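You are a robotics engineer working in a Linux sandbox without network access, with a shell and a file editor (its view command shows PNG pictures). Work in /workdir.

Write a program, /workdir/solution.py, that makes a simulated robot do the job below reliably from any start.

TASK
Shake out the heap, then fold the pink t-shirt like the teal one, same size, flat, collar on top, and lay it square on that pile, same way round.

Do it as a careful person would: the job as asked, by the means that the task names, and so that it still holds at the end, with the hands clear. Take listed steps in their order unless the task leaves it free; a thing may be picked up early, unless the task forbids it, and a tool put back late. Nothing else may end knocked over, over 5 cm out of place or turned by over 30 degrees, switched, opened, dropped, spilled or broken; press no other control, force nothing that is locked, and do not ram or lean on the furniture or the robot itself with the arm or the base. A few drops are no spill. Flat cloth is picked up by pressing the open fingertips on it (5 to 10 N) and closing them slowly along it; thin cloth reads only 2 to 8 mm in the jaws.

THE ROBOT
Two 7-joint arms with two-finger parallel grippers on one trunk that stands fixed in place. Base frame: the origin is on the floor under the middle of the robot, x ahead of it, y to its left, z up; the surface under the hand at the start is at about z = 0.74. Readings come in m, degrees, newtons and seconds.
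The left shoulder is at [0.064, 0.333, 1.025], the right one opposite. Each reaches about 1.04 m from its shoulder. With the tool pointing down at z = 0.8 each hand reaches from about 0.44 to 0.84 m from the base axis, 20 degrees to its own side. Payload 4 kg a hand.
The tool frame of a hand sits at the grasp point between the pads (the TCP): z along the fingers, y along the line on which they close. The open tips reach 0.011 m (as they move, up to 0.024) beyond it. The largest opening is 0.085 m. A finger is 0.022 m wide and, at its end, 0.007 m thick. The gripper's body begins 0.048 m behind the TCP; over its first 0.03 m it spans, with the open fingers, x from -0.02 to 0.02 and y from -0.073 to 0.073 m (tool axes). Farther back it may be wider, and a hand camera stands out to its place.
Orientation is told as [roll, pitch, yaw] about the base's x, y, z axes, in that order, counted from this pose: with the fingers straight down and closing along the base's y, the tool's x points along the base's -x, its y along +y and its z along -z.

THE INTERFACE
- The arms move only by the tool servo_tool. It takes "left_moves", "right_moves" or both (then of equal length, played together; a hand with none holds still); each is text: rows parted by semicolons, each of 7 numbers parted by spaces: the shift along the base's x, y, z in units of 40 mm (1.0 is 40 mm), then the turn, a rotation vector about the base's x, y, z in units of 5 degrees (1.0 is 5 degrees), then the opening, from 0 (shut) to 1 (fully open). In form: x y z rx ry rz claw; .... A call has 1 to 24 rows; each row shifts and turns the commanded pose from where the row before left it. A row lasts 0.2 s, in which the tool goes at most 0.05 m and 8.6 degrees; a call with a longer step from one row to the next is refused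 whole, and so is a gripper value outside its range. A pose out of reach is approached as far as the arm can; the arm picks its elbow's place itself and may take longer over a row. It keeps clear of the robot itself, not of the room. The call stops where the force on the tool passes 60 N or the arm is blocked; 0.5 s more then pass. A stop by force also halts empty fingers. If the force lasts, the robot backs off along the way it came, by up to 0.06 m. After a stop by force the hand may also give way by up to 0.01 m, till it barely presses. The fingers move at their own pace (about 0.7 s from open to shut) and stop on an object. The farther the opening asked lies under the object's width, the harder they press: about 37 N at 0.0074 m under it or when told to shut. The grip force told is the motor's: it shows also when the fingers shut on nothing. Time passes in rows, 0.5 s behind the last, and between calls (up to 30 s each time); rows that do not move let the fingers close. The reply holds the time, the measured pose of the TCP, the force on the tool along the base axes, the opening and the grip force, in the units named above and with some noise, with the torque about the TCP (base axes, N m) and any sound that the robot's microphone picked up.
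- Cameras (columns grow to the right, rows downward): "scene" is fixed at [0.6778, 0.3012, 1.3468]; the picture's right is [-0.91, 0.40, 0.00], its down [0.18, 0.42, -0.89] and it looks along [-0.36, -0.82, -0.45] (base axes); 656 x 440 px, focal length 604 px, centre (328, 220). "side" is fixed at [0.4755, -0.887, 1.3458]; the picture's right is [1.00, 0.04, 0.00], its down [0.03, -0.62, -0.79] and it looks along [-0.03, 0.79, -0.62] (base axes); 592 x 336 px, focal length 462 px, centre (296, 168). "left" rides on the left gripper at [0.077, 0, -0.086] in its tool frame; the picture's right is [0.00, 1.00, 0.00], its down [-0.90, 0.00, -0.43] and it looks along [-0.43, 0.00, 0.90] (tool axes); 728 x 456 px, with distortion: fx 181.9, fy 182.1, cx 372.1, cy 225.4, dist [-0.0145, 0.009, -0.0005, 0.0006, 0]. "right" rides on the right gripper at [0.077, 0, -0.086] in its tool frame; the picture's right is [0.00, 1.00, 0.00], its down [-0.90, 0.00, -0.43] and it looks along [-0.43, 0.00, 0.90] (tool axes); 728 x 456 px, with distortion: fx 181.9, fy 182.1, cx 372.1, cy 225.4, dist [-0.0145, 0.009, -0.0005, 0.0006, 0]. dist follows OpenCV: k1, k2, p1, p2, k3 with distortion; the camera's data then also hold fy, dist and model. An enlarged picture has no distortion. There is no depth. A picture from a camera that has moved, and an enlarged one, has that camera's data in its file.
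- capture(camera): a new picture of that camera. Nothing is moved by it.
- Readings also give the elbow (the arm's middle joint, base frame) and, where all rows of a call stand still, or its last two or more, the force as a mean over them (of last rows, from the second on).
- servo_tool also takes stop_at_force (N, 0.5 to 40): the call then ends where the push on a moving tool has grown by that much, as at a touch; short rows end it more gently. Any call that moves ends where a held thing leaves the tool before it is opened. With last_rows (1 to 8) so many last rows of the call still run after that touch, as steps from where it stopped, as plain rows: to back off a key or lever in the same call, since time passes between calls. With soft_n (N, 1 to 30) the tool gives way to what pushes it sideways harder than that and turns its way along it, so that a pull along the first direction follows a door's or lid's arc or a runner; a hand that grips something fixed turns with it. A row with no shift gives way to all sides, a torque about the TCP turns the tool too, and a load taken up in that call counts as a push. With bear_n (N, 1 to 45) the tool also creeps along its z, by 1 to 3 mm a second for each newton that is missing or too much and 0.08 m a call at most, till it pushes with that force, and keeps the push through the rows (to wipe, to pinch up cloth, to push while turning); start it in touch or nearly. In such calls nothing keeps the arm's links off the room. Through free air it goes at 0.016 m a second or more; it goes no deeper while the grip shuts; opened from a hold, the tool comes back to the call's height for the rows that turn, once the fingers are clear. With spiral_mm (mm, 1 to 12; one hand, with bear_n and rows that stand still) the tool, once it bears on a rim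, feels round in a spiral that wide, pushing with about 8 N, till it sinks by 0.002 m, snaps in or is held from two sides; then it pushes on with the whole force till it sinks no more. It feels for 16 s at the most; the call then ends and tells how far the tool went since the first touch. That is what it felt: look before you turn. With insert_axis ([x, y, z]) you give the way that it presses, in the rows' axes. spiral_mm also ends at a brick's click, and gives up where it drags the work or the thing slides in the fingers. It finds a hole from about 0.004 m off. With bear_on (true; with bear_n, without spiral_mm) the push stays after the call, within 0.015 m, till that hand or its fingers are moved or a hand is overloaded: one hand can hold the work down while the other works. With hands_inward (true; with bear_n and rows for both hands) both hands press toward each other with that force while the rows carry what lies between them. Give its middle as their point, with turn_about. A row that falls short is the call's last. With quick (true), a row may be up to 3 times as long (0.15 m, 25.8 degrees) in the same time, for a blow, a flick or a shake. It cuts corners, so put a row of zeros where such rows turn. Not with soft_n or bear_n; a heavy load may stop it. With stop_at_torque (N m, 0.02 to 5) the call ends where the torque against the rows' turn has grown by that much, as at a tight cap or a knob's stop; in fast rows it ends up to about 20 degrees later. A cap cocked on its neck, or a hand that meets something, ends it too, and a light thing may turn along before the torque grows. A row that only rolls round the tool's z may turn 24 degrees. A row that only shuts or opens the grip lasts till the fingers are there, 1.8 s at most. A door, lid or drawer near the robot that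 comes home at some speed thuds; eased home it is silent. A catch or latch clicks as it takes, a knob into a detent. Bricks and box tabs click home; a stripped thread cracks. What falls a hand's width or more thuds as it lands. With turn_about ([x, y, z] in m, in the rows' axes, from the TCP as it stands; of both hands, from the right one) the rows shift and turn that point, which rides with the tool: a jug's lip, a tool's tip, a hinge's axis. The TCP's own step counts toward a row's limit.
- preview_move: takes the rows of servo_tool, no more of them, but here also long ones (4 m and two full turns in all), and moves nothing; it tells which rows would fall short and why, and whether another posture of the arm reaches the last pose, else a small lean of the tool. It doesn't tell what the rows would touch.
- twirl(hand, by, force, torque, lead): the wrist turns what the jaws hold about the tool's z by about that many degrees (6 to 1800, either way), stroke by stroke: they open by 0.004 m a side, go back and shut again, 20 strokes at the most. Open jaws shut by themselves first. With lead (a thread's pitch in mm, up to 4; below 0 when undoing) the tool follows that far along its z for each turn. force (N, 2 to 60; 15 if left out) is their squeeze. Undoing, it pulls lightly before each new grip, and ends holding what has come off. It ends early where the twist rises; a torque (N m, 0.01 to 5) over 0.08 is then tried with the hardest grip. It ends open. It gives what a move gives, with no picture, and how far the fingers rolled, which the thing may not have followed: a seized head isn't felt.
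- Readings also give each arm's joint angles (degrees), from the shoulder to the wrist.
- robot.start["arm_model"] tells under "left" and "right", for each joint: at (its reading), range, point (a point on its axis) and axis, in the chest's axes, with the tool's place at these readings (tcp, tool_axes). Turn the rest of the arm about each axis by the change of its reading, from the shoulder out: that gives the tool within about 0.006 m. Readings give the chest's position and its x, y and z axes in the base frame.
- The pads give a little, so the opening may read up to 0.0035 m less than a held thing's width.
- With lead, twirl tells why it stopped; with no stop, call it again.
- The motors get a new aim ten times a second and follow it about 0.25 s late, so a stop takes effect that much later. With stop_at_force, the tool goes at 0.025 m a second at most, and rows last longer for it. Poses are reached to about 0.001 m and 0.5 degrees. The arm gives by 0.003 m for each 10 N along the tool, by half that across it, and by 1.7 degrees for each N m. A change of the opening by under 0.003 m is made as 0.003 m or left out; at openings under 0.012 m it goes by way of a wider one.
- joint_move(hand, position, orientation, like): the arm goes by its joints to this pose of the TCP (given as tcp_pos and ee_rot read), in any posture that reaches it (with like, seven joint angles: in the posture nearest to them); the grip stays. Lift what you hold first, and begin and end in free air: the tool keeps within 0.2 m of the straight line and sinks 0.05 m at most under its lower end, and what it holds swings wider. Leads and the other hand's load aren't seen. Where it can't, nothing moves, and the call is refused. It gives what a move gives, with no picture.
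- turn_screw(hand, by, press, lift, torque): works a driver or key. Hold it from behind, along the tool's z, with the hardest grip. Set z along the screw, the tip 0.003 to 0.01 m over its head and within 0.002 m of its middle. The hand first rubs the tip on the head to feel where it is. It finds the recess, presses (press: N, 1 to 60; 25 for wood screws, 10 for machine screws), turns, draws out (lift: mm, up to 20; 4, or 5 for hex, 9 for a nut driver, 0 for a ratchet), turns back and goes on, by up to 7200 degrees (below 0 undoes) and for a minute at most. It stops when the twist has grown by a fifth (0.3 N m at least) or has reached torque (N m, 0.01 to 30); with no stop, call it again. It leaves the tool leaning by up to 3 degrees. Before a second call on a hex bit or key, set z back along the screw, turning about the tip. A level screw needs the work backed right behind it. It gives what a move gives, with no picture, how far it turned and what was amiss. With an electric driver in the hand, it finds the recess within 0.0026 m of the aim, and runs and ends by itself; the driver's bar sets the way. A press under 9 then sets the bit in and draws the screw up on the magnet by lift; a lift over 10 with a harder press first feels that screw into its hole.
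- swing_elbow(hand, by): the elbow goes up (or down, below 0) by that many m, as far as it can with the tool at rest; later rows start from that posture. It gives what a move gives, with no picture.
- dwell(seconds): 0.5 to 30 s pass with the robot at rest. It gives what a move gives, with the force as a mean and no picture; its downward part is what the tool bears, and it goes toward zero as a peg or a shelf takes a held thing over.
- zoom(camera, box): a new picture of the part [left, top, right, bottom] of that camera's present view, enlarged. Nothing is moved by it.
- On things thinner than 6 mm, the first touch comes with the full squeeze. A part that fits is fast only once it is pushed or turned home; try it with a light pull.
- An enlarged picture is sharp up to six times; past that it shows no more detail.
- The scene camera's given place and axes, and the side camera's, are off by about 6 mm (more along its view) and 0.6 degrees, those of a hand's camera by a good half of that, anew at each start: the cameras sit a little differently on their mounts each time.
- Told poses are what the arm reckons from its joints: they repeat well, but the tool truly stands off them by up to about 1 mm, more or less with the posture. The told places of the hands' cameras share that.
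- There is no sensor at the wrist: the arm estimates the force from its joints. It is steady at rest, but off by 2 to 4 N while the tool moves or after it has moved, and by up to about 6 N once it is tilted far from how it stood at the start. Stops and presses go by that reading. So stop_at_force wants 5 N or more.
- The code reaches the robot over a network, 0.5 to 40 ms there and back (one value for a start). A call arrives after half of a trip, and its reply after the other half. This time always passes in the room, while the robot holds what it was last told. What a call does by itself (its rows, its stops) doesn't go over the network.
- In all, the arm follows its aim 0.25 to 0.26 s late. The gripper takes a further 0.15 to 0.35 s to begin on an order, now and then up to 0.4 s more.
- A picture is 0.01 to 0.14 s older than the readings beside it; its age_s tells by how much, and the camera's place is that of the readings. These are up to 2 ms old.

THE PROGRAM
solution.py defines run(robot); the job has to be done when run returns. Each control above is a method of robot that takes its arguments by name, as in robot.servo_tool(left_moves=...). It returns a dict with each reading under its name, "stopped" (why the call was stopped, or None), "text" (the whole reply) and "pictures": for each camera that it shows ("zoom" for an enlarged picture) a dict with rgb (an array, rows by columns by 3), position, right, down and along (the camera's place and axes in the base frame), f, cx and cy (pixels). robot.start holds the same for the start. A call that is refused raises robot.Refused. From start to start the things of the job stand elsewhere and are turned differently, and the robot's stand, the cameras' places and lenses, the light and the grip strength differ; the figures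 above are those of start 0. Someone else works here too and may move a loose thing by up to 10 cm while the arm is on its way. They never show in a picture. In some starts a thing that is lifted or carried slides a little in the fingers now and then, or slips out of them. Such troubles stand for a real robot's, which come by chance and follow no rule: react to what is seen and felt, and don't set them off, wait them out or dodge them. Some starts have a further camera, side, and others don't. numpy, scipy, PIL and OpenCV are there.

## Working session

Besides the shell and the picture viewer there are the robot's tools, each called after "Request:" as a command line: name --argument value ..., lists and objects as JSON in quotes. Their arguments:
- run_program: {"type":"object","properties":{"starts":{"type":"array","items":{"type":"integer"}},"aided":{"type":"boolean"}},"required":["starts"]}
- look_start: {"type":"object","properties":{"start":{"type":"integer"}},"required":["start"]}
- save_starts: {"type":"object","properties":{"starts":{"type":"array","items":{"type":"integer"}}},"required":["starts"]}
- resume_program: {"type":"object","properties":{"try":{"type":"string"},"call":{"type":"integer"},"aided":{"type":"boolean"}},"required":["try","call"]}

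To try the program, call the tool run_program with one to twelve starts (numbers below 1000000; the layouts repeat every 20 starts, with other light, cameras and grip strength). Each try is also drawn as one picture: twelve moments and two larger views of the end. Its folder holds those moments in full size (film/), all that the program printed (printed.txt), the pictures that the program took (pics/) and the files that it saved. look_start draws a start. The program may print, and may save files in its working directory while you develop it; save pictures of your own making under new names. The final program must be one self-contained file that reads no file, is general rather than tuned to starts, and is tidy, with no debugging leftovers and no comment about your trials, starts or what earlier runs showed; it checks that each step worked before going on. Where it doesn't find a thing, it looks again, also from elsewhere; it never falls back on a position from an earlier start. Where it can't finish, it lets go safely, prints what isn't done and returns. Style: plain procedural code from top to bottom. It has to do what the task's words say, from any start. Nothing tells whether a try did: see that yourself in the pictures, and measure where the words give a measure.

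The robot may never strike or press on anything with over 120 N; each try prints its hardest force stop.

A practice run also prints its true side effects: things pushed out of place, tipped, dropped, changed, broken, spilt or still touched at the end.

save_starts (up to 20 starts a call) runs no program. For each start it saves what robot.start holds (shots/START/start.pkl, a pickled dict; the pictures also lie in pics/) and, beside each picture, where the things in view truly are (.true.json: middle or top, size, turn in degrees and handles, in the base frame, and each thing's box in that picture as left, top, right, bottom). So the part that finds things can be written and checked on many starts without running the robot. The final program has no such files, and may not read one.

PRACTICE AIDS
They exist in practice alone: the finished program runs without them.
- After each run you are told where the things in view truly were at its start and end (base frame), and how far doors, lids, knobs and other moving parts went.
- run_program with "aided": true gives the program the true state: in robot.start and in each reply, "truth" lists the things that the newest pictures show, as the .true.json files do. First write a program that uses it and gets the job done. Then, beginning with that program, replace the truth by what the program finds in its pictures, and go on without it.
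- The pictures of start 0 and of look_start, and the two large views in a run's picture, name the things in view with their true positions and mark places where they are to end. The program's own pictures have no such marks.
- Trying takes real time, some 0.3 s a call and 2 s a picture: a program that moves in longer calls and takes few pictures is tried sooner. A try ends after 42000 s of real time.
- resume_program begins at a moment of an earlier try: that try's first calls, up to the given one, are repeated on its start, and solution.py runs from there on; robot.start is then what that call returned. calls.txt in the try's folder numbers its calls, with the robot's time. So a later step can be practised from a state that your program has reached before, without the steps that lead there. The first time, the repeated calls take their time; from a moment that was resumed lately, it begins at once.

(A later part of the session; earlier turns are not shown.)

```bash
cd /workdir; sed -n 860,1300p dev/main.py
```

```text
def spread_by_ends(length):
    """Take the lowest corner with the left hand, stretch the shirt and lay it away from the robot."""
    y = free_y() - 0.02
    foot = 0.46 + 1j * (y - 0.09)
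    move({"right": [aloft("right", foot, length, 60), aloft("right", foot + 0.07 - 0.2j, length - 0.22, 30)],
          "left": [way([0.5, -0.03, now["table"] + 0.36], -55, 55), way(xyz(foot - 0.04 + 0.12j, now["table"] + 0.25), -62, 28, 0, 0.8)]}, 0.09, tag="drag")
    mask = glance("left", now["table"] + 0.004, is_pink)
    if not mask.any():
        raise Trouble("the low end is not in view")
    spots = GRID[mask]
    lead = (spots / unit(-0.3 + 1j)).real
    spot, inward = tip_hold(mask, spots[lead > lead.max() - 0.006].mean())
    log("  tip", spot, inward)  #D
    if abs(spot - foot) > 0.2 or not reaches("left", spot):
        raise Trouble("the low end did not come down on the table")
    pinch({"left": (spot, heading_along("left", spot, inward), inward)}, 0.5, over=0.02)
    span = length - 0.125
    move(together([way([0.42, y, now["table"] + 0.3], -62, 25), way([0.48, y - span + 0.12, now["table"] + 0.56], -50, 30)],
                  abreast(0.36, y, span, 0.6, -68, 55)), 0.11, tag="spread")
    check_hold(HANDS)
    span = stretch(span, min(length + 0.03, 0.8))
    left = min(0.665, farthest_x("left", y, 0.01, REACH) - 0.03) + 1j * y
    rights = left - 1j * span * np.exp(-1j * np.radians(np.arange(40)))
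    right = next((spot for spot in rights if reaches("right", spot + 0.025)), rights[-1])
    move(together(abreast(0.25, y, span, 0.52, -72, 50), abreast(0.25, y, span, 0.47, -72, 50),
                  [aloft("left", left, 0.025, 30), aloft("right", right, 0.025, 30)]), 0.08, tag="lay")
    check_hold(HANDS)
    let_go({h: 1 for h in HANDS})
    return left, unit(1j * (left - right))


def lay_by_side(pair, folding):
    """Lift the shirt by two points of one side, swing it out and lay it down, turned over, toward the robot."""
    (a, point_a), (b, point_b) = pair
    line = unit(b - a)
    headings = [degrees(line) if folding else heading_along(h, spot, line) for h, spot in zip(HANDS, (a, b))]
    a, b = pinch({"left": (a, headings[0], line), "right": (b, headings[1], -line)}, 0.45 if folding else 0.55).values()
    span = abs(b - a) - (0 if folding else 0.025)
    rim = (both_sides([HEM, SHOULDER, COLLAR]) - point_a) / unit(point_b - point_a)
    y = free_y() + max(rim.real.min(), -0.1)
    if folding:
        y = min(y, free_y(0.46) - 0.065)
    move(together([way(xyz(s, now["table"] + 0.12)) for s in (a, a + span * line)], abreast(0.40, y, span, 0.62, -75, 55)), 0.11, tag="lift")
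    check_hold(HANDS)
    far = min(0.785 if folding else 0.72, farthest_x("left", y, 0.48, 0.99), farthest_x("right", y - span, 0.48, 0.99))
    if folding:
        x = far - 0.39
        down = [abreast(x + 0.06, y, span, 0.05, -85, 5), abreast(x + 0.03, y, span, 0.026, -85, 5)]
    else:
        span = stretch(span, max(abs(b - a), abs(point_b - point_a)) + 0.02)
        x, down = 0.255, []
    move(together(abreast(0.31, y, span, 0.62, -70, 58)), 0.13, tag="back")
    move(together(abreast(0.55, y, span, 0.56, -60, 60), abreast(far, y, span, 0.48, -55, 60),
                  abreast(far - 0.15, y, span, 0.30, -65, 35), *down, abreast(x, y, span, 0.02, -85, 5)), 0.13, tag="swing")
    check_hold(HANDS)
    let_go({h: -1 for h in HANDS})
    return x + 1j * y, 1 + 0j


def hold_on_pile():
    """A place near the collar's end where the shirt covers the pile, if it does."""
    to_lookouts()
    follow_pile(0.006)
    inside = np.minimum(depth_in(glance("left", now["top"] + 0.006, is_pink)), on_pile(GRID) - 0.015)
    spots = GRID[inside > 0.022]
    if len(spots):
        local = (spots - now["pile"]["middle"]) / now["pile"]["axis"]
        return spots[(local.real - abs(local.imag)).argmax()]
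    return None


def open_further(crease, avoid):
    """One step toward a flat shirt. Returns the new crease and places to avoid, or the holds for the first fold."""
    spot = None if crease else hold_on_pile()
    if spot is not None:
        late(7500)  #D
        length = hang_up(spot, -now["pile"]["axis"], now["top"] + 0.004)
    else:
        now["crease"] = crease  #D
        seen = look_at_shirt(flat=bool(crease))
        fit = fit_shirt(seen, crease) if crease else {"score": 0}
        log("  fit", fit)  #D
        doubt = 9
        if fit["score"] > 0.95:
            pair = fold_holds(seen, fit)
            if pair:
                keep("fold_side", seen, fit, [p[0] for p in pair])  #D
                return crease, [], pair
            pair = side_holds(seen, fit)
            if pair and now["turns"] < 4:
                keep("side", seen, fit, [p[0] for p in pair]); late(8800)  #D
                now["turns"] += 1
                return lay_by_side(pair, False), [], None
            doubt, spot, _ = min(shoulder_holds(seen, fit, 1) + shoulder_holds(seen, fit, -1), key=lambda hold: hold[0])
            inward = -at(seen["out"], spot)
        if doubt > 2.2:
            spot, inward = best_tip(seen, avoid)
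        keep("tip" if doubt > 2.2 else "shoulder", seen, fit if crease else None, [spot]); late(7800)  #D
        length = hang_up(spot, inward)
    now["turns"] = 0
    log("  length", length)  #D
    if length < 0.58:
        return None, [(lay_bundle(length), 2.0)], None
    crease = spread_by_ends(length)
    return crease, [(complex(*here(h)[:2]), 0.5) for h in HANDS], None


def put_down():
    """Lower whatever is held to the table beside the pile, let go, and draw the hands back."""
    full = [h for h in HANDS if now["aim"][h][6] == 0 and holds(h)]
    spots = {"left": 0.44 + 1j * (free_y() - 0.08), "right": 0.52 + 1j * (free_y() - 0.45)}
    steps = [{h: [way(grip=0.8)]} for h in HANDS if h not in full]
    steps += [{h: [way(here(h) + [0, 0.2 * k, max(now["table"] + 0.3 - here(h)[2], 0)])]}
              for h, k in (("right", -1), ("left", 1)) if h not in full]
    if full:
        steps += [{h: [way(here(h) + [0, 0, 0.1 * (here(h)[2] < now["table"] + 0.25)]), aloft(h, spots[h], 0.3, 30)] for h in full},
                  {h: [aloft(h, spots[h], 0.08, 15)] for h in full},
                  {h: [way(grip=0.9)] for h in full}]
        steps += [{h: [aloft(h, spots[h], 0.3)]} for h in full[::-1]]
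    for ways in steps:
        try:
            move(ways, 0.1, tag="put down")
        except Trouble as trouble:
            print("While letting go:", trouble)


# ---------------------------------------------------------------- folding

def near_edge(seen, guess):
    """The straight edge that lies near the guessed crease: its two ends and the way inward from it."""
    spots = (GRID[seen["mask"]] - guess[0]) / guess[1]
    spots = spots[abs(spots.real) < 0.07]
    if len(spots) < 1000 or np.ptp(spots.imag) < 0.2:
        raise Trouble("the folded edge is not where it was laid")
    low, high = np.percentile(spots.imag, [1, 99])
    columns = np.arange(low + 0.03, high - 0.03, 0.01)
    front = np.array([spots.real[abs(spots.imag - y) < 0.004].min(initial=0.07) for y in columns])
    off = abs(front - np.polyval(np.polyfit(columns, front, 1), columns))
    slant, shift = np.polyfit(columns[off <= np.percentile(off, 70)], front[off <= np.percentile(off, 70)], 1)
    inward = unit(1 - 1j * slant)
    local = (spots - shift) / inward
    strip = local.imag[abs(local.real - INSET) < 0.003]
    return [guess[0] + guess[1] * (shift + inward * 1j * v) for v in (strip.max(), strip.min())], guess[1] * inward


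def edge_to_collar(seen, left, right, inward):
    """How far the middle of the collar lies from the first fold; None where that fold is amiss."""
    half, axis = now["pile"]["width"] / 2, unit(right - left)
    share, origin, axis = find_collar(seen, right + half * inward - top_edge(half - INSET).real * axis, axis)
    gap = beside(origin + axis * NAPE, (right, inward))
    log("  first fold: collar", share, gap, degrees(axis / (right - left)), "length", abs(left - right), "true", beside(complex(*truth().get("neck", [0, 0])[:2]), (right, inward)))  #D
    return gap if share > 0.4 and abs(gap - half) < 0.028 and abs(abs(left - right) - top_edge(gap - INSET).real) < 0.04 else None


def fold_in_half(left, right, inward):
    """Carry the shoulder over to the hem, following the hem as it slides. Returns the hem's corner and the way inward."""
    along = unit(left - right)
    points, out = rim_of(outline(glance("left", now["table"] + 0.005, is_pink)))
    local = (points - left) / inward
    corner = (local.imag > -0.15) & (local.real < 0.03) | (local.imag > -0.04) & (local.real < 0.3)
    start = right + 0.022 * along + INSET * inward
    now["spots"] = [left, right, start]  #D
    start = pinch({"right": (start, degrees(inward) - 10, along)}, 0.45)["right"]
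    snap("right", "end held")  #D
    heading = 2 * degrees(inward) - now["aim"]["right"][3]
    end = left + (OVERLAP - 0.013 - beside(start, (right, along))) * along + INSET * inward
    shift, turn = 0.035 * (along - inward), 1
    arc = ((0.05, 0.02, 0.11), (0.25, 0.08, 0.20), (0.5, 0.14, 0.22), (0.7, 0.14, 0.19), (0.86, 0.07, 0.11), (0.94, 0.025, 0.06))
    move({"right": [way(xyz(start + (end + shift - start) * share + aside * inward, now["table"] + height),
                        heading + (1 - share) * (now["aim"]["right"][3] - heading), 0)
                    for share, aside, height in arc]}, 0.07, tag="carry")
    for short, height in ((0.012 * (inward - along), 0.035), (0, 0.02)):
        seen = outline(glance("left", now["table"] + 0.005, is_pink))
        share, more, twist = match(seen, shift + turn * points[corner], turn * out[corner], 0.05)
        if share > 0.45:
            shift, turn = more + twist * shift, twist * turn
        log("  slid", share, shift + turn * left - left, degrees(turn)); keep("hover", dict(seen, view=now["glance"]), None, list((shift + turn * points[corner])[::4]) + [shift + turn * end])  #D
        move({"right": [way(xyz(shift + turn * (end + short), now["table"] + height), rows=2)]}, tag="hover")
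    check_hold(["right"])
    let_go({"right": 0.5 * along}, 0.4)
    return shift + turn * left, turn * inward


def hold_edge(centre, direction, span, height, leans, tilts):
    """Waypoints for both hands on a level edge, the left one ahead in that direction."""
    return [way(xyz(centre + k * span / 2 * direction, height), degrees(direction), tilt, lean)
            for k, tilt, lean in zip((1, -1), tilts, leans)]


def high_pose():
    """Leans and tilts of the hands high over the pile, where the left one must stay under the shelf."""
    return (-45, 20), (np.interp(now["pile"]["middle"].real, [0.46, 0.58], [20, 58]), 16)


def lift_package(hem, inward):
    """Lift the half-folded shirt by its folded edge. Returns the span, and how far its middle lies behind the hands'."""
    seen = look_at_shirt()
    (left, right), inward = near_edge(seen, (hem, inward))
    along = unit(left - right)
    lower = beside(hem, (right, along))
    length = COLLAR.real - lower - 0.004
    spots = [right + (lower - 0.022) * along + 0.014 * inward, right + 0.022 * along + 0.014 * inward]
    keep("lift", seen, None, [hem, left, right, *spots]); log("  package: lower", lower, "upper", abs(left - right), "length", length, "hem off", beside(hem, (right, inward)))  #D
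    if abs(length - now["pile"]["length"] - 0.01) > 0.025:
        raise Trouble("the half fold is in the wrong place")
    heading = degrees(along)
    spots = list(pinch({"left": (spots[0], heading - 12, inward), "right": (spots[1], heading, inward)}, 0.6).values())
    span, centre = abs(spots[0] - spots[1]) + 0.003, np.mean(spots)
    pile, table = now["pile"], now["table"]
    high = table + SLEEVE.imag + pile["width"] / 2 + 0.07
    move(together(hold_edge(centre + 0.05 * inward, along, span, table + 0.15, (0, 0), (-10, 0)),
                  hold_edge(centre + 0.08 * inward, along, span, high, (-30, -30), (-35, 0)),
                  hold_edge(centre + 0.02 * inward, along, span, high - 0.03, (-30, -30), (-35, 0)),
                  hold_edge(centre + 0.09 * inward, along, span, high, (-30, -30), (-35, 0))), 0.1, tag="lift")
    snaps("lifted")  #D
    move(together(hold_edge((centre + pile["middle"]) / 2 + 0.04, unit(along + pile["axis"]), span, high, (-50, -10), (20, 22))), 0.08, tag="turn")
    check_hold(HANDS)
    follow_pile(0.025)
    return span, 0.031 + span / 2 - length / 2


def lay_on_pile(span, trim):
    """Lay the hanging shirt on the pile in a zigzag: first its loose side, then the front over that."""
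    pile, top = now["pile"], now["top"]
    axis, width = pile["axis"], pile["width"]
    across, middle = 1j * axis, pile["middle"] + axis * trim["along"]
    fold, held = trim["loose"] - width / 2, trim["held"] + width / 2
    front = held - fold
    loose = SLEEVE.imag - width / 2
    log("  lay", trim)  #D

    def hold(out, height, leans, tilts):
        return hold_edge(middle + across * out, axis, span, top + height, leans, tilts)

    move(together(hold(fold + loose, front + loose + 0.005, *high_pose()),
                  hold(fold + loose, front + loose, *high_pose())), 0.06, tag="over pile")
    snaps("over pile")  #D
    move(together(hold(fold, front + 0.005, (-30, 15), (30, 0)), hold(fold, front, (-30, 15), (30, 0))), tag="flap")
    snaps("flap")  #D
    move(together(hold(held - 0.016, 0.028, (-25, -12), (0, -3))), tag="panel")
    check_hold(HANDS)
    grips = [complex(*here(h)[:2]) for h in HANDS]
    let_go({h: across for h in HANDS}, 0.45)
    return grips


def inspect():
    """Judge the shirt on the pile. Returns its faults, and how far its edges lie beyond the pile's."""
    to_lookouts()
    follow_pile(0.01)
    view = plan_view("left", now["top"] + 0.006, is_pink)
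    seen = read(view, patch(view, is_pink))
    keep("result", seen); snaps("result")  #D
    return judge(seen)


def extents(spots):
    """At the collar's end, at the other end, at the side that was held and at the loose side."""
    return np.array([spots.real.max(), -spots.real.min(), spots.imag.max(), -spots.imag.min()])


def judge(seen):
    pile = now["pile"]
    middle, axis = pile["middle"], pile["axis"]
    rim = rim_of(seen)[0]
    beyond = extents((rim - middle) / axis) - extents(pile["rim"])
    _, shift, turn = match(seen, middle + axis * pile["rim"], axis * pile["out"], 0.04)
    middle, axis = shift + turn * middle, turn * axis
    model = np.c_[pile["rim"].real, pile["rim"].imag].astype(np.float32)
    out = np.array([-cv2.pointPolygonTest(model, (p.real, p.imag), True) for p in ((rim - middle) / axis).tolist()])
    share, origin, collar_axis = find_collar(seen, middle + axis * (pile["length"] / 2 - COLLAR.real), axis)
    aside = ((origin + collar_axis * NAPE - middle) / axis).imag
    front = neckline(seen, origin, collar_axis)
    chest = (seen["depth"] > 0.02) & (((GRID - origin) / collar_axis).real < NAPE.real - 0.11)
    creased = (seen["dark"][chest] > 0.025).mean() if chest.any() else 1
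    faults = {"it is not square on the pile": abs(beyond).max() > 0.019,
              "it is too wide or narrow": abs(beyond[2:].sum()) > 0.022,
              "it is too long or short": abs(beyond[:2].sum()) > 0.022,
              "a part sticks out or is missing": out.max() > 0.02 or out.min() < -0.035,
              "the collar is not on top in the middle": share < 0.4 or front < 0.7 or abs(aside) > 0.024,
              "it is creased": creased > 0.012}
    log("  result", beyond, "out", out.max(), out.min(), "turn", degrees(turn), "collar", share, aside, front, "creased", creased, [f for f in faults if faults[f]], truth("teal"))  #D
    return [fault for fault, found in faults.items() if found], beyond


def lift_again(grips):
    """Take the shirt off the pile by the edge that was held last."""
    axis = now["pile"]["axis"]
    inward = -1j * axis
    spots = list(pinch({h: (s + 0.01 * inward, degrees(axis), inward) for h, s in zip(HANDS, grips)}, 0.5, now["top"] + 0.002).values())
    span, centre = abs(spots[0] - spots[1]) + 0.003, np.mean(spots)
    move(together(hold_edge(centre + 0.2 * inward, axis, span, now["top"] + 0.27, (-30, 15), (30, 0)),
                  hold_edge(centre + 0.1 * inward, axis, span, now["top"] + 0.53, *high_pose())), 0.08, tag="lift again")
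    check_hold(HANDS)
    return span


def fold_and_lay(left, right, inward, gap):
    """From the first fold on. Returns what is wrong with the result."""
    span, along = lift_package(*fold_in_half(left, right, inward))
    wider = np.clip(gap - now["pile"]["width"] / 2, -0.005, 0.005)
    trim = {"along": along, "held": wider, "loose": -wider}
    grips = lay_on_pile(span, trim)
    faults, beyond = inspect()
    if faults and set(faults) <= {"it is not square on the pile", "it is too wide or narrow"}:
        late(10200)  #D
        trim = {name: trim[name] + np.clip(fix, -0.03, 0.03) * 0.8
                for name, fix in zip(trim, (beyond[1] / 2 - beyond[0] / 2, -beyond[2], beyond[3]))}
        lay_on_pile(lift_again(grips), trim)
        faults, _ = inspect()
    return faults


# ---------------------------------------------------------------- the job

def prepare():
    """Find the pile, and feel how high its top and the table are."""
    to_lookouts()
    find_pile()
    clear = -depth_in(glance("right", now["table"], is_pink))
    spot = max(0.42 - 1j * np.arange(0.6, 0.95, 0.05), key=lambda s: min(at(clear, s), 0.25))
    now["table"] = feel_height("right", spot, now["table"])
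    now["top"] = feel_height("left", now["pile"]["middle"] - 0.05, now["table"] + 0.04)
    to_lookouts()
    find_pile()
    now["ready"] = True


def run(robot):
    began = time.time()
    now.clear()
    now.update(robot.start, robot=robot, table=0.74, top=0.78, ready=False, turns=0)
    now.update(t0=time.time(), last=time.time(), sim=now["time"], kept=0, id=int(os.path.basename(os.getcwd()).split("start")[-1].split("_")[0]))  #D
    chest = np.array(now["chest position"]), np.array(now["chest axes"])
    now["shoulder"] = {h: chest[0] + np.array(now["arm_model"][h]["point"][1]) @ chest[1] for h in HANDS}
    now["aim"] = {h: np.array([0, 0, 0, 0, 0, 0, 1.0]) for h in HANDS}
    for hand in HANDS:
        resume(hand)
    faults, crease, avoid, lays = ["the shirt is not folded"], None, [], 0
    for _ in range(60):
        try:
            if not now["ready"]:
                prepare()
            crease, avoid, pair = open_further(crease, avoid)
            faults = ["the shirt is not folded"]
            if pair:
                late(9500)  #D
                crease = lay_by_side(pair, True)
                seen = look_at_shirt()
                (left, right), inward = near_edge(seen, crease)
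                keep("half", seen, None, [left, right])  #D
                gap = edge_to_collar(seen, left, right, inward)
                if gap is not None:
                    crease, lays = None, lays + 1
                    faults = fold_and_lay(left, right, inward, gap)
                    print("On the pile:", "; ".join(faults) or "folded neatly")
                    if not faults or lays >= 5 or time.time() - began > LAST_START:
                        break
        except Trouble as trouble:
            print("Looking again, because", trouble)
            log("TROUBLE", trouble)  #D
            crease, avoid = None, []
            if "pile" in now:
                put_down()
        except Exception:  #D
            print(traceback.format_exc()[-400:]); log(traceback.format_exc())  #D
            break  #D
        if time.time() - began > LAST_STEP:
            break
    print("Not done: " + "; ".join(faults) if faults else "Done.")
```

```bash
cd /workdir; sed -n 112,150p runs/010_start17/calls.txt | cut -c1-220; grep -n "half\|first fold\|slid\|package" runs/010_start17/log.txt | cut -c1-400
```

```text
112 195.6 s zoom
113 199.5 s servo_tool
114 201.3 s servo_tool
115 202.8 s servo_tool
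116 205.8 s servo_tool
117 207.4 s servo_tool
118 211.7 s servo_tool
119 214.0 s servo_tool
120 217.7 s joint_move
121 219.5 s servo_tool
122 223.2 s joint_move
123 225.2 s servo_tool
124 225.3 s capture
125 225.5 s capture
126 225.6 s zoom
127 225.7 s zoom
128 225.8 s zoom
129 225.9 s zoom
130 226.3 s capture
131 228.2 s servo_tool
132 229.8 s servo_tool
133 231.5 s servo_tool
134 231.5 s capture
135 233.7 s servo_tool
136 235.6 s servo_tool
137 235.6 s capture
138 236.7 s servo_tool
139 236.7 s capture
140 237.8 s servo_tool
141 240.3 s servo_tool
142 243.7 s joint_move
143 245.2 s servo_tool
144 245.2 s capture
145 245.4 s capture
146 245.5 s zoom
147 245.6 s zoom
148 245.7 s zoom
149 245.8 s zoom
150 249.4 s servo_tool
266:  kept 08_half area 0.256 {'name': 'pink t-shirt', 'centre': [0.562, -0.598, 0.745], 'corners': [[0.372, -0.244, 0.745], [0.39, -0.895, 0.752], [0.805, -0.816, 0.747], [0.752, -0.233, 0.742]], 'top_z': 0.763, 'own_corners': [[0.47, -0.237, 0.748], [0.739, -0.232, 0.742], [0.744, -0.77, 0.745], [0.574, -0.792, 0.747]], 'lies_open': 0.74, 'neck': [0.533, -0.905, 0.742]}
267:  first fold: collar 0.806 0.144 -0.0 length 0.658 true 0.139
281:  slid 0.75 (0.011+0.029j) -1.91
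286:  slid 0.691 (0.057+0.027j) -1.273
300:  package: lower 0.297 upper 0.312 length 0.375 hem off 0.069
```

```bash
cd /workdir; grep -n "pile\|felt" runs/010_start17/log.txt | cut -c1-300 | head -30; cat dev/t1.py; cat dev/sheet.py; cat dev/mock.py | head -150
```

```text
6:  kept 01_pile area 0.098 {'name': 'pink t-shirt', 'centre': [0.57, -0.42, 0.783], 'corners': [[0.431, -0.442, 0.746], [0.525, -0.544, 0.762], [0.682, -0.366, 0.822], [0.585, -0.272, 0.748]], 'top_z': 0.881, 'own_corners': [[0.562, -0.305, 0.742], [0.548, -0.368, 0.741], [0.439, -0.434, 0.751], [0
7:  pile (0.575+0.037j) 2.353 0.364 0.288 {'name': 'folded teal t-shirt', 'centre': [0.578, 0.038, 0.769], 'size': [0.286, 0.372, 0.02], 'yaw': -88.0, 'tilt': 0, 'foot_top_z': [0.76, 0.779]}
18:  felt 0.74
30:  felt 0.778
42:  kept 02_pile area 0.099 {'name': 'pink t-shirt', 'centre': [0.57, -0.42, 0.783], 'corners': [[0.431, -0.442, 0.746], [0.525, -0.544, 0.762], [0.682, -0.366, 0.822], [0.585, -0.272, 0.748]], 'top_z': 0.881, 'own_corners': [[0.562, -0.305, 0.742], [0.548, -0.368, 0.741], [0.439, -0.434, 0.751], [
43:  pile (0.576+0.039j) 1.146 0.365 0.287 {'name': 'folded teal t-shirt', 'centre': [0.578, 0.038, 0.769], 'size': [0.286, 0.372, 0.02], 'yaw': -88.0, 'tilt': 0, 'foot_top_z': [0.76, 0.779]}
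45:  follow pile 0.964 0j 0.0 [0.578, 0.038, 0.769] -88.0
48:  follow pile 0.964 0j 0.0 [0.578, 0.038, 0.769] -88.0
80:  follow pile 0.959 0j 0.0 [0.578, 0.038, 0.769] -88.0
83:  follow pile 0.96 0j 0.0 [0.578, 0.038, 0.769] -88.0
141:  follow pile 0.961 0j 0.0 [0.578, 0.038, 0.769] -88.0
186:  follow pile 0.962 0j 0.0 [0.578, 0.038, 0.769] -88.0
229:  follow pile 0.959 0j 0.0 [0.578, 0.038, 0.769] -88.0
264:  follow pile 0.959 0j 0.0 [0.578, 0.038, 0.769] -88.0
297:  follow pile 0.959 0j 0.0 [0.578, 0.038, 0.769] -88.0
321:  follow pile 0.675 (-0.007+0.003j) 0.0 None None
323:[over pile 8r] real 226 sim 262.5 (+3.2)  
326:   pic 191_scene.png over pile {'own_corners': [[0.715, 0.146, 1.251], [0.703, 0.146, 0.93], [0.432, 0.117, 0.801], [0.505, 0.124, 1.055]], 'lies_open': 0.09, 'neck': [0.51, 0.075, 0.978]}
327:   pic 192_right.png over pile {'own_corners': [[0.715, 0.146, 1.251], [0.703, 0.146, 0.93], [0.434, 0.116, 0.801], [0.505, 0.124, 1.055]], 'lies_open': 0.09, 'neck': [0.509, 0.074, 0.977]}
328:   pic 193_left.png over pile {'own_corners': [[0.715, 0.146, 1.251], [0.703, 0.148, 0.93], [0.436, 0.115, 0.801], [0.505, 0.123, 1.055]], 'lies_open': 0.1, 'neck': [0.509, 0.074, 0.977]}
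329:   pic 194_side.png over pile {'own_corners': [[0.715, 0.146, 1.251], [0.703, 0.149, 0.93], [0.437, 0.114, 0.801], [0.505, 0.123, 1.055]], 'lies_open': 0.09, 'neck': [0.509, 0.073, 0.978]}
352:  follow pile 0.217 (-0+0j) 0.382 [0.578, 0.038, 0.769] -88.0
359:  result [-0.04   0.045  0.017  0.011] out 0.037 -0.023 turn -3.947 collar 0.42 0.024 0.401 creased 0.113 ['it is not square on the pile', 'it is too wide or narrow', 'a part sticks out or is missing', 'the collar is not on top in the middle', 'it is creased'] {'name': 'folded teal t-shirt', 'ce
361:  follow pile 0.216 (-0+0j) 0.382 [0.578, 0.038, 0.769] -88.0
import sys,glob,pickle,time; sys.path.insert(0,'/workdir/dev')
import numpy as np, cv2, util, draw
import main as M
M.log=lambda *a: print(*[np.round(v,3) if isinstance(v,(float,complex)) else v for v in a])
def pile_of(run,which=1):
    f=sorted(glob.glob(run+'/v*_pile.png'))[which]
    v=draw.kept(f)[0]
    M.plan_view=lambda *a,**k: v
    M.keep=lambda *a,**k: None
    M.find_pile()
if __name__=='__main__':
  draw.setup()
  for run in sorted(glob.glob('runs/009_start*')):
    print('=====',run)
    pile_of(run)
    for l in open(run+'/log.txt'):
        if l.startswith('  pile'): print('   old',l.strip()[:260]); break
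import sys,glob; sys.path.insert(0,'/workdir/dev')
import draw,util,cv2,numpy as np
# usage: sheet.py N W tags(comma) box runs...
n,w,tags=int(sys.argv[1]),int(sys.argv[2]),sys.argv[3].split(',')
ims=[]
for r in sys.argv[4:]:
    for f in sorted(glob.glob(r+'/v*.png')):
        tag=f.split('/v')[-1][:-4]
        if tags!=['all'] and not any(tag[3:]==s for s in tags) or tag[3:]=='pile': continue
        v,fit,spots,tr,cr=draw.kept(f)
        box=(0.2,0.86,-0.42,0.34) if 'result' in tag else (0.2,0.86,-0.86,-0.1) if tag[3:] in('hover','lift') else (0.12,0.86,-1.15,-0.1)
        im=draw.draw(v,fit,spots,'',tr,box); im=cv2.resize(im,(w,int(im.shape[0]*w/im.shape[1])),interpolation=cv2.INTER_AREA)
        cv2.putText(im,r.split('start')[-1]+' '+tag+(f" {fit['score']:.2f}" if fit else ''),(3,im.shape[0]-6),0,0.5,(255,255,0),1); ims.append(im)
util.save('/workdir/view/a.png',util.tile(ims,n))
"""Offline stand-in: arm kinematics, a crude one-layer cloth and a splat renderer."""
import sys,os,pickle,numpy as np,cv2,importlib.util,time
from scipy.spatial.transform import Rotation as Rot
from scipy.spatial import cKDTree
from scipy.ndimage import map_coordinates, distance_transform_edt
sys.path.insert(0,'/workdir/dev')
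import kin,json,glob
import main as M
S=0.022
class Cloth:
    def __init__(s,pile):
        s.pile=pile
        v,u=np.meshgrid(np.arange(0,0.70,S),np.arange(-17,18)*S,indexing='ij'); z=v+1j*u
        s.inside=M.at(M.WHOLE,z+M.SHEET)>-0.012; s.idx=np.cumsum(s.inside).reshape(z.shape)-1
        s.near=distance_transform_edt(~s.inside,return_indices=True)[1]; s.z=z
        s.uv=z[s.inside]; n=len(s.uv); s.sets=[]
        for (a,b),k in (((1,0),1),((0,1),1),((1,1),.15),((1,-1),.15),((2,0),.02),((0,2),.02)):
            I,J=np.nonzero(s.inside); ok=(I+a<z.shape[0])&(J+b<z.shape[1])&(J+b>=0); I,J=I[ok],J[ok]; ok=s.inside[I+a,J+b]; I,J=I[ok],J[ok]
            for par in (0,1):
                m=((I//a if a else J//b)%2)==par
                s.sets.append((s.idx[I[m],J[m]],s.idx[I[m]+a,J[m]+b],S*np.hypot(a,b),k))
        s.x=np.zeros((n,3)); s.v=np.zeros((n,3)); s.stamp=np.zeros(n); s.t=0; s.held={}
        v,u=np.meshgrid(np.arange(0,0.68,0.0014),np.arange(-.37,.37,0.0014),indexing='ij'); d=v+1j*u; dep=M.at(M.WHOLE,d+M.SHEET); s.d=d[dep>0]; dep=dep[dep>0]
        sh=1+0.035*np.cos(2*np.pi*s.d.imag/0.0127); sh*=1-0.15*np.exp(-((s.d.real-0.015)/0.0015)**2); sh*=1-0.3*(dep<0.002)
        s.shade=[sh*(1-0.2*np.exp(-((0.657-k+8*s.d.imag**2*(k>.05)-s.d.real)/0.002)**2)*(abs(s.d.imag)<0.09)) for k in (0.075,0.022)]
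    def floor(s,x):
        l=(x[:,0]+1j*x[:,1]-s.pile[0])/s.pile[1]
        return 0.742+0.039*np.clip(np.minimum(.186-abs(l.real),.143-abs(l.imag))/0.01+0.5,0,1)
    def step(s,dt,pins):
        s.t+=dt; s.v[:,2]-=9.8*dt; s.v*=1-2.5*dt; p=s.x+s.v*dt; w=np.ones(len(p))
        for i,q in pins: p[i]=q; w[i]=0
        fl=s.floor(s.x); lam=np.zeros(len(p)); ft=np.zeros((len(p),2))
        for it in range(3):
            for a,b,L,k in s.sets:
                d=p[b]-p[a]; l=np.sqrt((d*d).sum(1))+1e-9; c=(l-L)/l*k*np.where(l<L,0.3,1)/(w[a]+w[b]+1e-9); d*=c[:,None]
                p[a]+=d*w[a,None]; p[b]-=d*w[b,None]
            pen=np.maximum(fl-p[:,2],0)*w; p[:,2]+=np.minimum(pen,0.003); lam+=np.minimum(pen,9.8*dt*dt*3)
            want=ft+(s.x-p)[:,:2]; l=np.linalg.norm(want,axis=1)+1e-12; new=want*np.minimum(1,0.7*lam/l)[:,None]; p[:,:2]+=(new-ft)*w[:,None]; ft=new
        s.v=(p-s.x)/dt; s.x=p; s.stamp=np.where(p[:,2]>fl+0.012,s.t,s.stamp)
    def dense(s):
        G=s.x[s.idx[tuple(s.near)]]; ij=[s.d.real/S,s.d.imag/S+17]
        du=np.gradient(G,axis=0),np.gradient(G,axis=1); N=np.cross(*du); N/=np.linalg.norm(N,axis=2,keepdims=True)+1e-9
        f=lambda A:map_coordinates(A,ij,order=1,mode='nearest')
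        return np.stack([f(G[...,k]) for k in range(3)],1),np.stack([f(N[...,k]) for k in range(3)],1),f(s.stamp[s.idx[tuple(s.near)]])
def segdist(a,b,c,d):
    t=np.linspace(0,1,12)[:,None]; return np.linalg.norm((a+t*(b-a))[:,None]-(c+t*(d-c)),axis=2).min()
class Mock:
    class Refused(Exception): pass
    def __init__(s,k,mode):
        s.start=pickle.load(open(f'/workdir/shots/{k}/start.pkl','rb')); s.st=dict(s.start)
        for f in glob.glob(f'/workdir/shots/{k}/pics/*.true.json'):
            t=json.load(open(f)); t=t['things'] if isinstance(t,dict) else t
            for x in t:
                if 'teal' in x['name']: pile=(complex(*x['centre'][:2]),np.exp(1j*np.radians(x['yaw']+90)))
        print('pile',pile); s.c=c=Cloth(pile); rng=np.random.default_rng(k)
        if mode=='heap': z=0.56-0.43j+(c.uv-.34)*np.exp(6j*rng.random())*.3; c.x=np.c_[z.real,z.imag,0.78+0.03*np.sin(c.uv.real*30)*np.cos(c.uv.imag*25)]
        else:
            ax=1j if 'L' in mode else -1j; z=0.44-0.60j+(c.uv-.34)*ax; over=z.real<0.25; z=np.where(over,0.5-z.real+1j*z.imag,z); c.x=np.c_[z.real,z.imag,np.full(len(z),.742)]; c.stamp=-1.*over
        for _ in range(150): c.step(0.005,[])
        s.p={h:np.array(s.start[h+'_tcp_pos']) for h in('left','right')}; s.R={h:Rot.identity() for h in s.p}; s.q={h:np.array(s.start[h+'_joint angles']) for h in s.p}; s.g={h:1 for h in s.p}; s.t=0; s.n=0; s.film=[]; s.F=0; s.awake=0
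    def rep(s,stopped=None):
        r={'stopped':stopped,'text':'','time':s.t,'truth':[],'pictures':{}}; F={h:np.zeros(3) for h in s.p}
        if len(s.c.held)==2:
            a,b=[s.c.uv[s.c.held[h][0]] for h in s.p]; d=s.p['left']-s.p['right']; d=s.tip('left')-s.tip('right'); e=max(0,np.linalg.norm(d)-abs(a.mean()-b.mean()))*120; F['right']=d/np.linalg.norm(d)*e; F['left']=-F['right']
        for h in s.p:
            r.update({h+'_tcp_pos':s.p[h].round(4),h+'_ee_rot':s.R[h].as_euler('xyz',degrees=True).round(2).tolist(),h+'_ft_force':F[h].round(1),h+'_grip_width':.005 if h in s.c.held else s.g[h]*.085,h+'_gripper_force':0,h+'_joint angles':s.q[h].tolist()})
        return r
    def tip(s,h): return s.p[h]+s.R[h].apply([0,0,-0.02])
    def solve(s,h):
        R=s.R[h].as_matrix()@kin.R0; q=s.q[h].astype(float).copy(); rg=np.array(s.st['arm_model'][h]['range'])
        for _ in range(60):
            t,r,P,A=kin.fk(h,q,s.st); e=np.r_[s.p[h]-t,0.3*Rot.from_matrix(R@r.T).as_rotvec()]
            if np.linalg.norm(e)<3e-4: break
            J=np.r_[np.cross(A,t-P).T,0.3*A.T]; dq=np.degrees(J.T@np.linalg.solve(J@J.T+1e-3*np.eye(6),e)); q=np.clip(q+dq*min(1,5/abs(dq).max()),rg[:,0]+2,rg[:,1]-2)
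        dq=abs(q-s.q[h]).max(); s.q[h]=q
        if np.linalg.norm(e)>2e-3 or (np.minimum(q-rg[:,0],rg[:,1]-q)<2.5).any(): s.warn(f'IK {h} {np.linalg.norm(e):.3f} {s.p[h].round(2)} {q.round()}')
        if q[1]<3: s.warn(f'UPR {h} {s.p[h].round(2)} {q.round()}')
        return dq
    def warn(s,m):
        if m[:7] not in s.warned: print(f'  t={s.t:.0f}',m); M_log('   WARN',m)
        s.warned.add(m[:7])
    def links(s,h):
        t,r,P,A=kin.fk(h,s.q[h],s.st); cam=t+r@[.077,0,-.086]
        return [(P[1],P[3],.055),(P[3],P[5],.05),(P[5],t-r[:,2]*.09,.045),(t-r[:,2]*.07-r[:,1]*.04,t-r[:,2]*.07+r[:,1]*.04,.025),(cam,cam,.02),(t-r[:,2]*.05,t,.02)]
    def joint_move(s,hand,position,orientation,like=None):
        s.warned=set(); s.p[hand]=np.array(position); s.R[hand]=Rot.from_euler('xyz',orientation,degrees=True)
        if like: s.q[hand]=np.array(like)
        s.solve(hand); s.t+=2; return s.rep()
    def sim(s,T,old):
        c=s.c
        if not c.held and s.awake<=0: return
        s.awake=0.6 if c.held else s.awake-T; n=int(T/0.004)
        for k in range(n):
            f=(k+1)/n; c.step(0.004,[(i,(1-f)*(old[h][0]+old[h][1].apply(o))+f*(s.p[h]+s.R[h].apply(o))) for h,(i,o) in c.held.items()])
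    def servo_tool(s,left_moves=None,right_moves=None,quick=False,stop_at_force=None,**kw):
        s.warned=set(); Ms={h:np.array([[float(v) for v in r.split()] for r in m.split(';')]) for h,m in(('left',left_moves),('right',right_moves)) if m}; c=s.c
        for i in range(len(next(iter(Ms.values())))):
            dq=0; old={h:(s.p[h],s.R[h]) for h in s.p}
            for h,m in Ms.items():
                assert len(m)<=24 and np.linalg.norm(m[i,:3])*.04<=(.15 if quick else .05) and np.linalg.norm(m[i,3:6])*5<=(25.8 if quick else 8.6) and 0<=m[i,6]<=1
                if m[i,6]==0 and s.g[h]>0:
                    tp=s.tip(h); l=s.R[h].inv().apply(c.x-tp); k=np.nonzero((abs(l[:,0])<0.016)&(abs(l[:,1])<s.g[h]*.0425)&(abs(l[:,2])<0.05))[0]
                    if len(k): c.held[h]=(k,l[k]*[1,.3,.3]+[0,0,-.02]-l[k].mean(0)*[0,0,.3])
                elif m[i,6]>0: c.held.pop(h,None)
                s.p[h]=s.p[h]+m[i,:3]*.04; s.R[h]=Rot.from_rotvec(m[i,3:6]*5,degrees=True)*s.R[h]; s.g[h]=m[i,6]; dq=max(dq,s.solve(h))
                if stop_at_force and stop_at_force<20 and s.p[h][2]-0.024<c.floor(s.p[h][None])[0]-0.001: return s.rep('force')
            L={h:s.links(h) for h in s.p}; gap,ia,ib=min((segdist(a[0],a[1],b[0],b[1])-a[2]-b[2],ia,ib) for ia,a in enumerate(L['left']) for ib,b in enumerate(L['right']))
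            if gap<0.035: s.warn(f'GAP {gap:.3f} {ia}{ib} {s.p["left"].round(2)} {s.p["right"].round(2)}')
            for h in Ms:
                for a,b,r in L[h]:
                    for q in (a,b,(a+b)/2):
                        if q[0]+r>0.655 and q[2]+r>1.41: s.warn(f'SHELF {h} {q.round(2)}')
                        if q[0]>0.19 and r!=.02 and q[2]-r<c.floor(q[None])[0]: s.warn(f'LOW {h} {q.round(3)}')
            T=max(.2,dq/60); s.t+=T; s.sim(T,old)
            if c.held and i%4==3: s.shot()
        s.t+=.5; s.sim(.5,{h:(s.p[h],s.R[h]) for h in s.p})
        if s.awake>0: s.shot()
        return s.rep()
    def shot(s):
        if s.n<int(os.environ.get('FROM',0)): return
        e=np.array([1.15,0.15,1.45]); a=np.array([.5,-.35,.9])-e; a/=np.linalg.norm(a); r=np.cross(a,[0,0,1]); r/=np.linalg.norm(r)
        im=s.render(dict(position=e,along=a,right=r,down=np.cross(a,r),f=200,cx=130,cy=100),(200,260),True); cv2.putText(im,f'{s.t:.0f}',(2,12),0,.4,(0,0,0)); s.film.append(im)
    def render(s,c,shape,arms=False):
        k=min(1,330/c['f']); c=dict(c); c.update({n:c[n]*k for n in('f','fy','cx','cy') if n in c}); H,W=int(shape[0]*k),int(shape[1]*k)
        im=np.full((H,W,3),170,np.uint8); m,ax=s.c.pile; rim=M.dots(list(m+ax*np.array([.145+.143j,.165+.09j,.18+.077j,.162,.18-.077j,.165-.09j,.145-.143j,-.18-.143j,-.18+.143j,.145+.143j])))[0]
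        uv=M.project(c,np.c_[rim.real,rim.imag,np.full(len(rim),.763)]); uv=uv[(uv!=-9).all(1)]
        if len(uv)>2: cv2.fillPoly(im,[np.round(np.clip(uv,-3e3,3e3)*16).astype(np.int32)],(50,110,115),shift=4)
        P,N,st=s.c.dense(); uv=np.round(M.project(c,P)).astype(int); front=((c['position']-P)*N).sum(1)>0
        col=(np.where(front,*s.c.shade)*(0.6+0.4*abs(N[:,2])))[:,None]*np.where((front|(not arms))[:,None],[190,100,105],[120,100,190])
        o=np.argsort(np.round(P[:,2]/0.01)*1e3+st); o=o[((uv[o]>=0)&(uv[o]<[W,H])).all(1)]; im[uv[o,1],uv[o,0]]=col[o]
        if arms:
            for h in s.p:
                for a,b,r in s.links(h): cv2.line(im,*[tuple(int(v) for v in M.project(c,q)) for q in(a,b)],(30,30,30),1)
        return cv2.resize(im,shape[::-1]) if k<1 else im
    def dwell(s,seconds): s.t+=seconds+.5; s.sim(.5,{h:(s.p[h],s.R[h]) for h in s.p}); return s.rep()
    def cam(s,camera):
        c=dict(s.start['pictures'][camera])
        if camera in s.p:
            R=s.R[camera].as_matrix()@kin.R0
            c.update(position=s.p[camera]+R@[.077,0,-.086],right=R@[0,1,0],down=R@[-.9027,0,-.4303],along=R@[-.4303,0,.9027])
        return c
    def out(s,c,name):
        c['rgb']=s.render(c,c['rgb'].shape[:2]); s.n+=1; cv2.imwrite(f'pics/{s.n:03d}_{name}.png',c['rgb'][...,::-1]); r=s.rep(); r['pictures']={name:c}; return r
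    def capture(s,camera): return s.out(s.cam(camera),camera)
    def zoom(s,camera,box):
        c=s.cam(camera); k=min(728/(box[2]-box[0]),456/(box[3]-box[1])); c.pop('fy',None); c['dist']=None
        c.update(f=c['f']*k,cx=(c['cx']-box[0])*k,cy=(c['cy']-box[1])*k,rgb=np.zeros((int((box[3]-box[1])*k),int((box[2]-box[0])*k),3))); return s.out(c,'zoom')
M_log=M.log
if __name__=='__main__':
    k=int(sys.argv[1]); mode=sys.argv[2]; d=f'/tmp/mock/{mode}_start{k}'; os.system(f'rm -rf {d}; mkdir -p {d}/pics'); os.chdir(d)
```

```bash
cd /workdir; python3 dev/sheet.py 4 480 half,hover,lift runs/010_start17 runs/010_start16 runs/010_start14; sed -n 262,312p runs/010_start17/log.txt | cut -c1-260
```

```text
     r:[0.4186, -0.6199, 1.2397] F[0.3, 0.7, -0.2] w0.0852 g0.1 q[-50, 23, -18, 43, 4, 111, 35] [0. 5. 0.]
   pic 152_left.png glance {'own_corners': [[0.47, -0.237, 0.748], [0.739, -0.232, 0.742], [0.744, -0.77, 0.745], [0.574, -0.792, 0.747]], 'lies_open': 0.74, 'neck': [0.533, -0.905, 0.742]}
  follow pile 0.959 0j 0.0 [0.578, 0.038, 0.769] -88.0
   pic 153_right.png plan
  kept 08_half area 0.256 {'name': 'pink t-shirt', 'centre': [0.562, -0.598, 0.745], 'corners': [[0.372, -0.244, 0.745], [0.39, -0.895, 0.752], [0.805, -0.816, 0.747], [0.752, -0.233, 0.742]], 'top_z': 0.763, 'own_corners': [[0.47, -0.237, 0.748], [0.739, -0.2
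  first fold: collar 0.806 0.144 -0.0 length 0.658 true 0.139
   pic 158_left.png glance {'own_corners': [[0.47, -0.237, 0.748], [0.739, -0.232, 0.742], [0.744, -0.77, 0.745], [0.574, -0.792, 0.747]], 'lies_open': 0.74, 'neck': [0.533, -0.905, 0.742]}
[over 5r] real 28 sim 228.2 (+3.0)  
     r:[0.4113, -0.8752, 0.7902] F[1.1, 1.0, 2.3] w0.0381 g0.0 q[-62, 61, -11, 55, 10, 65, 43] [-9.  0.  0.]
[down 2r] real 87 sim 229.8 (+1.6)  
     r:[0.4122, -0.8747, 0.7667] F[-1.4, 4.9, 9.4] w0.0384 g1.3 q[-61, 62, -10, 56, 10, 62, 43] [-9.  0.  0.]
[shut 1r] real 89 sim 231.5 (+1.7)  
     r:[0.4143, -0.8743, 0.7682] F[0.3, 3.7, 8.8] w0.0095 g3.0 q[-61, 62, -10, 56, 10, 63, 43] [-9.  0.  0.]
   pic 162_right.png end held {'own_corners': [[0.465, -0.245, 0.748], [0.734, -0.237, 0.742], [0.743, -0.775, 0.745], [0.574, -0.801, 0.746]], 'lies_open': 0.74, 'neck': [0.533, -0.913, 0.742]}
[carry 8r] real 113 sim 233.7 (+2.2)  
     r:[0.5283, -0.533, 0.9799] F[1.6, 1.0, -1.1] w0.002 g9.7 q[-34, 32, -17, 78, 9, 72, 18] [1. 0. 0.]
[carry 7r] real 100 sim 235.6 (+1.9)  
     r:[0.3943, -0.2363, 0.8198] F[0.3, -0.2, 1.7] w0.002 g10.1 q[1, 31, -19, 118, 15, 39, -21] [10. -5. -0.]
   pic 166_left.png glance {'own_corners': [[0.451, -0.212, 0.749], [0.718, -0.216, 0.742], [0.657, -0.574, 0.752], [0.464, -0.38, 0.745]], 'lies_open': 0.39, 'neck': [0.459, -0.379, 0.759]}
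  slid 0.75 (0.011+0.029j) -1.91
  kept 09_hover area 0.122 {'name': 'pink t-shirt', 'centre': [0.527, -0.414, 0.753], 'corners': [[0.359, -0.207, 0.746], [0.349, -0.517, 0.744], [0.766, -0.571, 0.752], [0.73, -0.217, 0.742]], 'top_z': 0.807, 'own_corners': [[0.451, -0.212, 0.749], [0.718, -0
[hover 2r] real 51 sim 236.7 (+1.1)  
     r:[0.4258, -0.2141, 0.7947] F[0.9, 0.8, 0.5] w0.002 g10.0 q[4, 37, -18, 111, 16, 40, -22] [10. -5. -0.]
   pic 168_left.png glance {'own_corners': [[0.452, -0.211, 0.75], [0.718, -0.216, 0.742], [0.656, -0.573, 0.752], [0.464, -0.378, 0.745]], 'lies_open': 0.39, 'neck': [0.462, -0.37, 0.76]}
  slid 0.691 (0.057+0.027j) -1.273
  kept 10_hover area 0.102 {'name': 'pink t-shirt', 'centre': [0.529, -0.41, 0.752], 'corners': [[0.354, -0.213, 0.742], [0.346, -0.511, 0.746], [0.765, -0.571, 0.753], [0.73, -0.217, 0.742]], 'top_z': 0.791, 'own_corners': [[0.452, -0.211, 0.75], [0.718, -0.2
[hover 2r] real 56 sim 237.8 (+1.1)  
     r:[0.4598, -0.2041, 0.7795] F[0.5, 0.7, 0.1] w0.002 g9.7 q[6, 42, -17, 105, 16, 41, -22] [10. -5. -0.]
[let go 6r] real 88 sim 240.3 (+2.5)  
     r:[0.4586, -0.189, 0.951] F[-1.6, 2.9, -0.1] w0.034 g0.1 q[3, 26, -23, 93, 10, 67, -19] [10. -5. -0.]
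[lookout] real 9 sim 243.7 (+3.4)  
     r:[0.4177, -0.6207, 1.2399] F[-0.1, 3.3, -0.2] w0.034 g0.2 q[-50, 23, -18, 43, 4, 111, 35] [0. 5. 0.]
[ 1r] real 4 sim 245.2 (+1.5)  
     r:[0.4179, -0.6198, 1.2399] F[-0.2, 3.1, -0.1] w0.0852 g0.1 q[-50, 23, -18, 43, 4, 111, 35] [0. 5. 0.]
   pic 173_left.png glance {'own_corners': [[0.466, -0.207, 0.746], [0.718, -0.216, 0.742], [0.652, -0.573, 0.752], [0.468, -0.373, 0.745]], 'lies_open': 0.38, 'neck': [0.468, -0.363, 0.759]}
  follow pile 0.959 0j 0.0 [0.578, 0.038, 0.769] -88.0
   pic 174_right.png plan
  kept 11_lift area 0.13 {'name': 'pink t-shirt', 'centre': [0.532, -0.406, 0.752], 'corners': [[0.344, -0.5, 0.749], [0.762, -0.574, 0.753], [0.731, -0.217, 0.742], [0.371, -0.199, 0.742]], 'top_z': 0.794, 'own_corners': [[0.466, -0.207, 0.746], [0.718, -0.21
  package: lower 0.297 upper 0.312 length 0.375 hem off 0.069
[over 6r] real 64 sim 249.4 (+4.2)  
     l:[0.3852, -0.2335, 0.7874] F[0.9, 1.1, 1.2] w0.0512 g0.0 q[71, 62, 28, 55, -26, 68, -124] [78.  0.  0.] 
     r:[0.3838, -0.4846, 0.7886] F[0.2, 1.4, -1.1] w0.0512 g0.0 q[-55, 40, -31, 116, 18, 36, 105] [91. 11.  0.]
[down 2r] real 116 sim 251.1 (+1.7)  
     l:[0.3871, -0.2344, 0.7659] F[2.4, 1.0, 8.5] w0.0517 g1.6 q[71, 64, 27, 56, -27, 65, -124] [78.  0.  0.] 
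     r:[0.3853, -0.4853, 0.7686] F[1.4, 1.7, 17.8] w0.0529 g5.6 q[-56, 43, -31, 116, 19, 33, 106] [92. 12.  0.]
[shut 1r] real 183 sim 253.0 (+1.9)  
     l:[0.3876, -0.2347, 0.7675] F[2.7, 2.4, 8.4] w0.0036 g39.9 q[71, 63, 27, 57, -27, 65, -124] [78.  0.  0.] 
     r:[0.3869, -0.4872, 0.7714] F[0.1, -0.3, 23.8] w0.0065 g17.2 q[-55, 42, -31, 116, 19, 34, 106] [92. 12.  0.]
[lift 9r] real 277 sim 256.5 (+3.5)  
     l:[0.4664, -0.2207, 1.33] F[1.7, 0.1, -0.8] w0.0036 g40.1 q[66, 28, 35, 36, -26, 75, -124] [ 90. -35. -30.] 
     r:[0.4627, -0.4881, 1.333] F[0.5, 4.5, -0.1] w0.0048 g40.2 q[-61, 4, -33, 56, -11, 93, 115] [ 90.   0. -30.]
```

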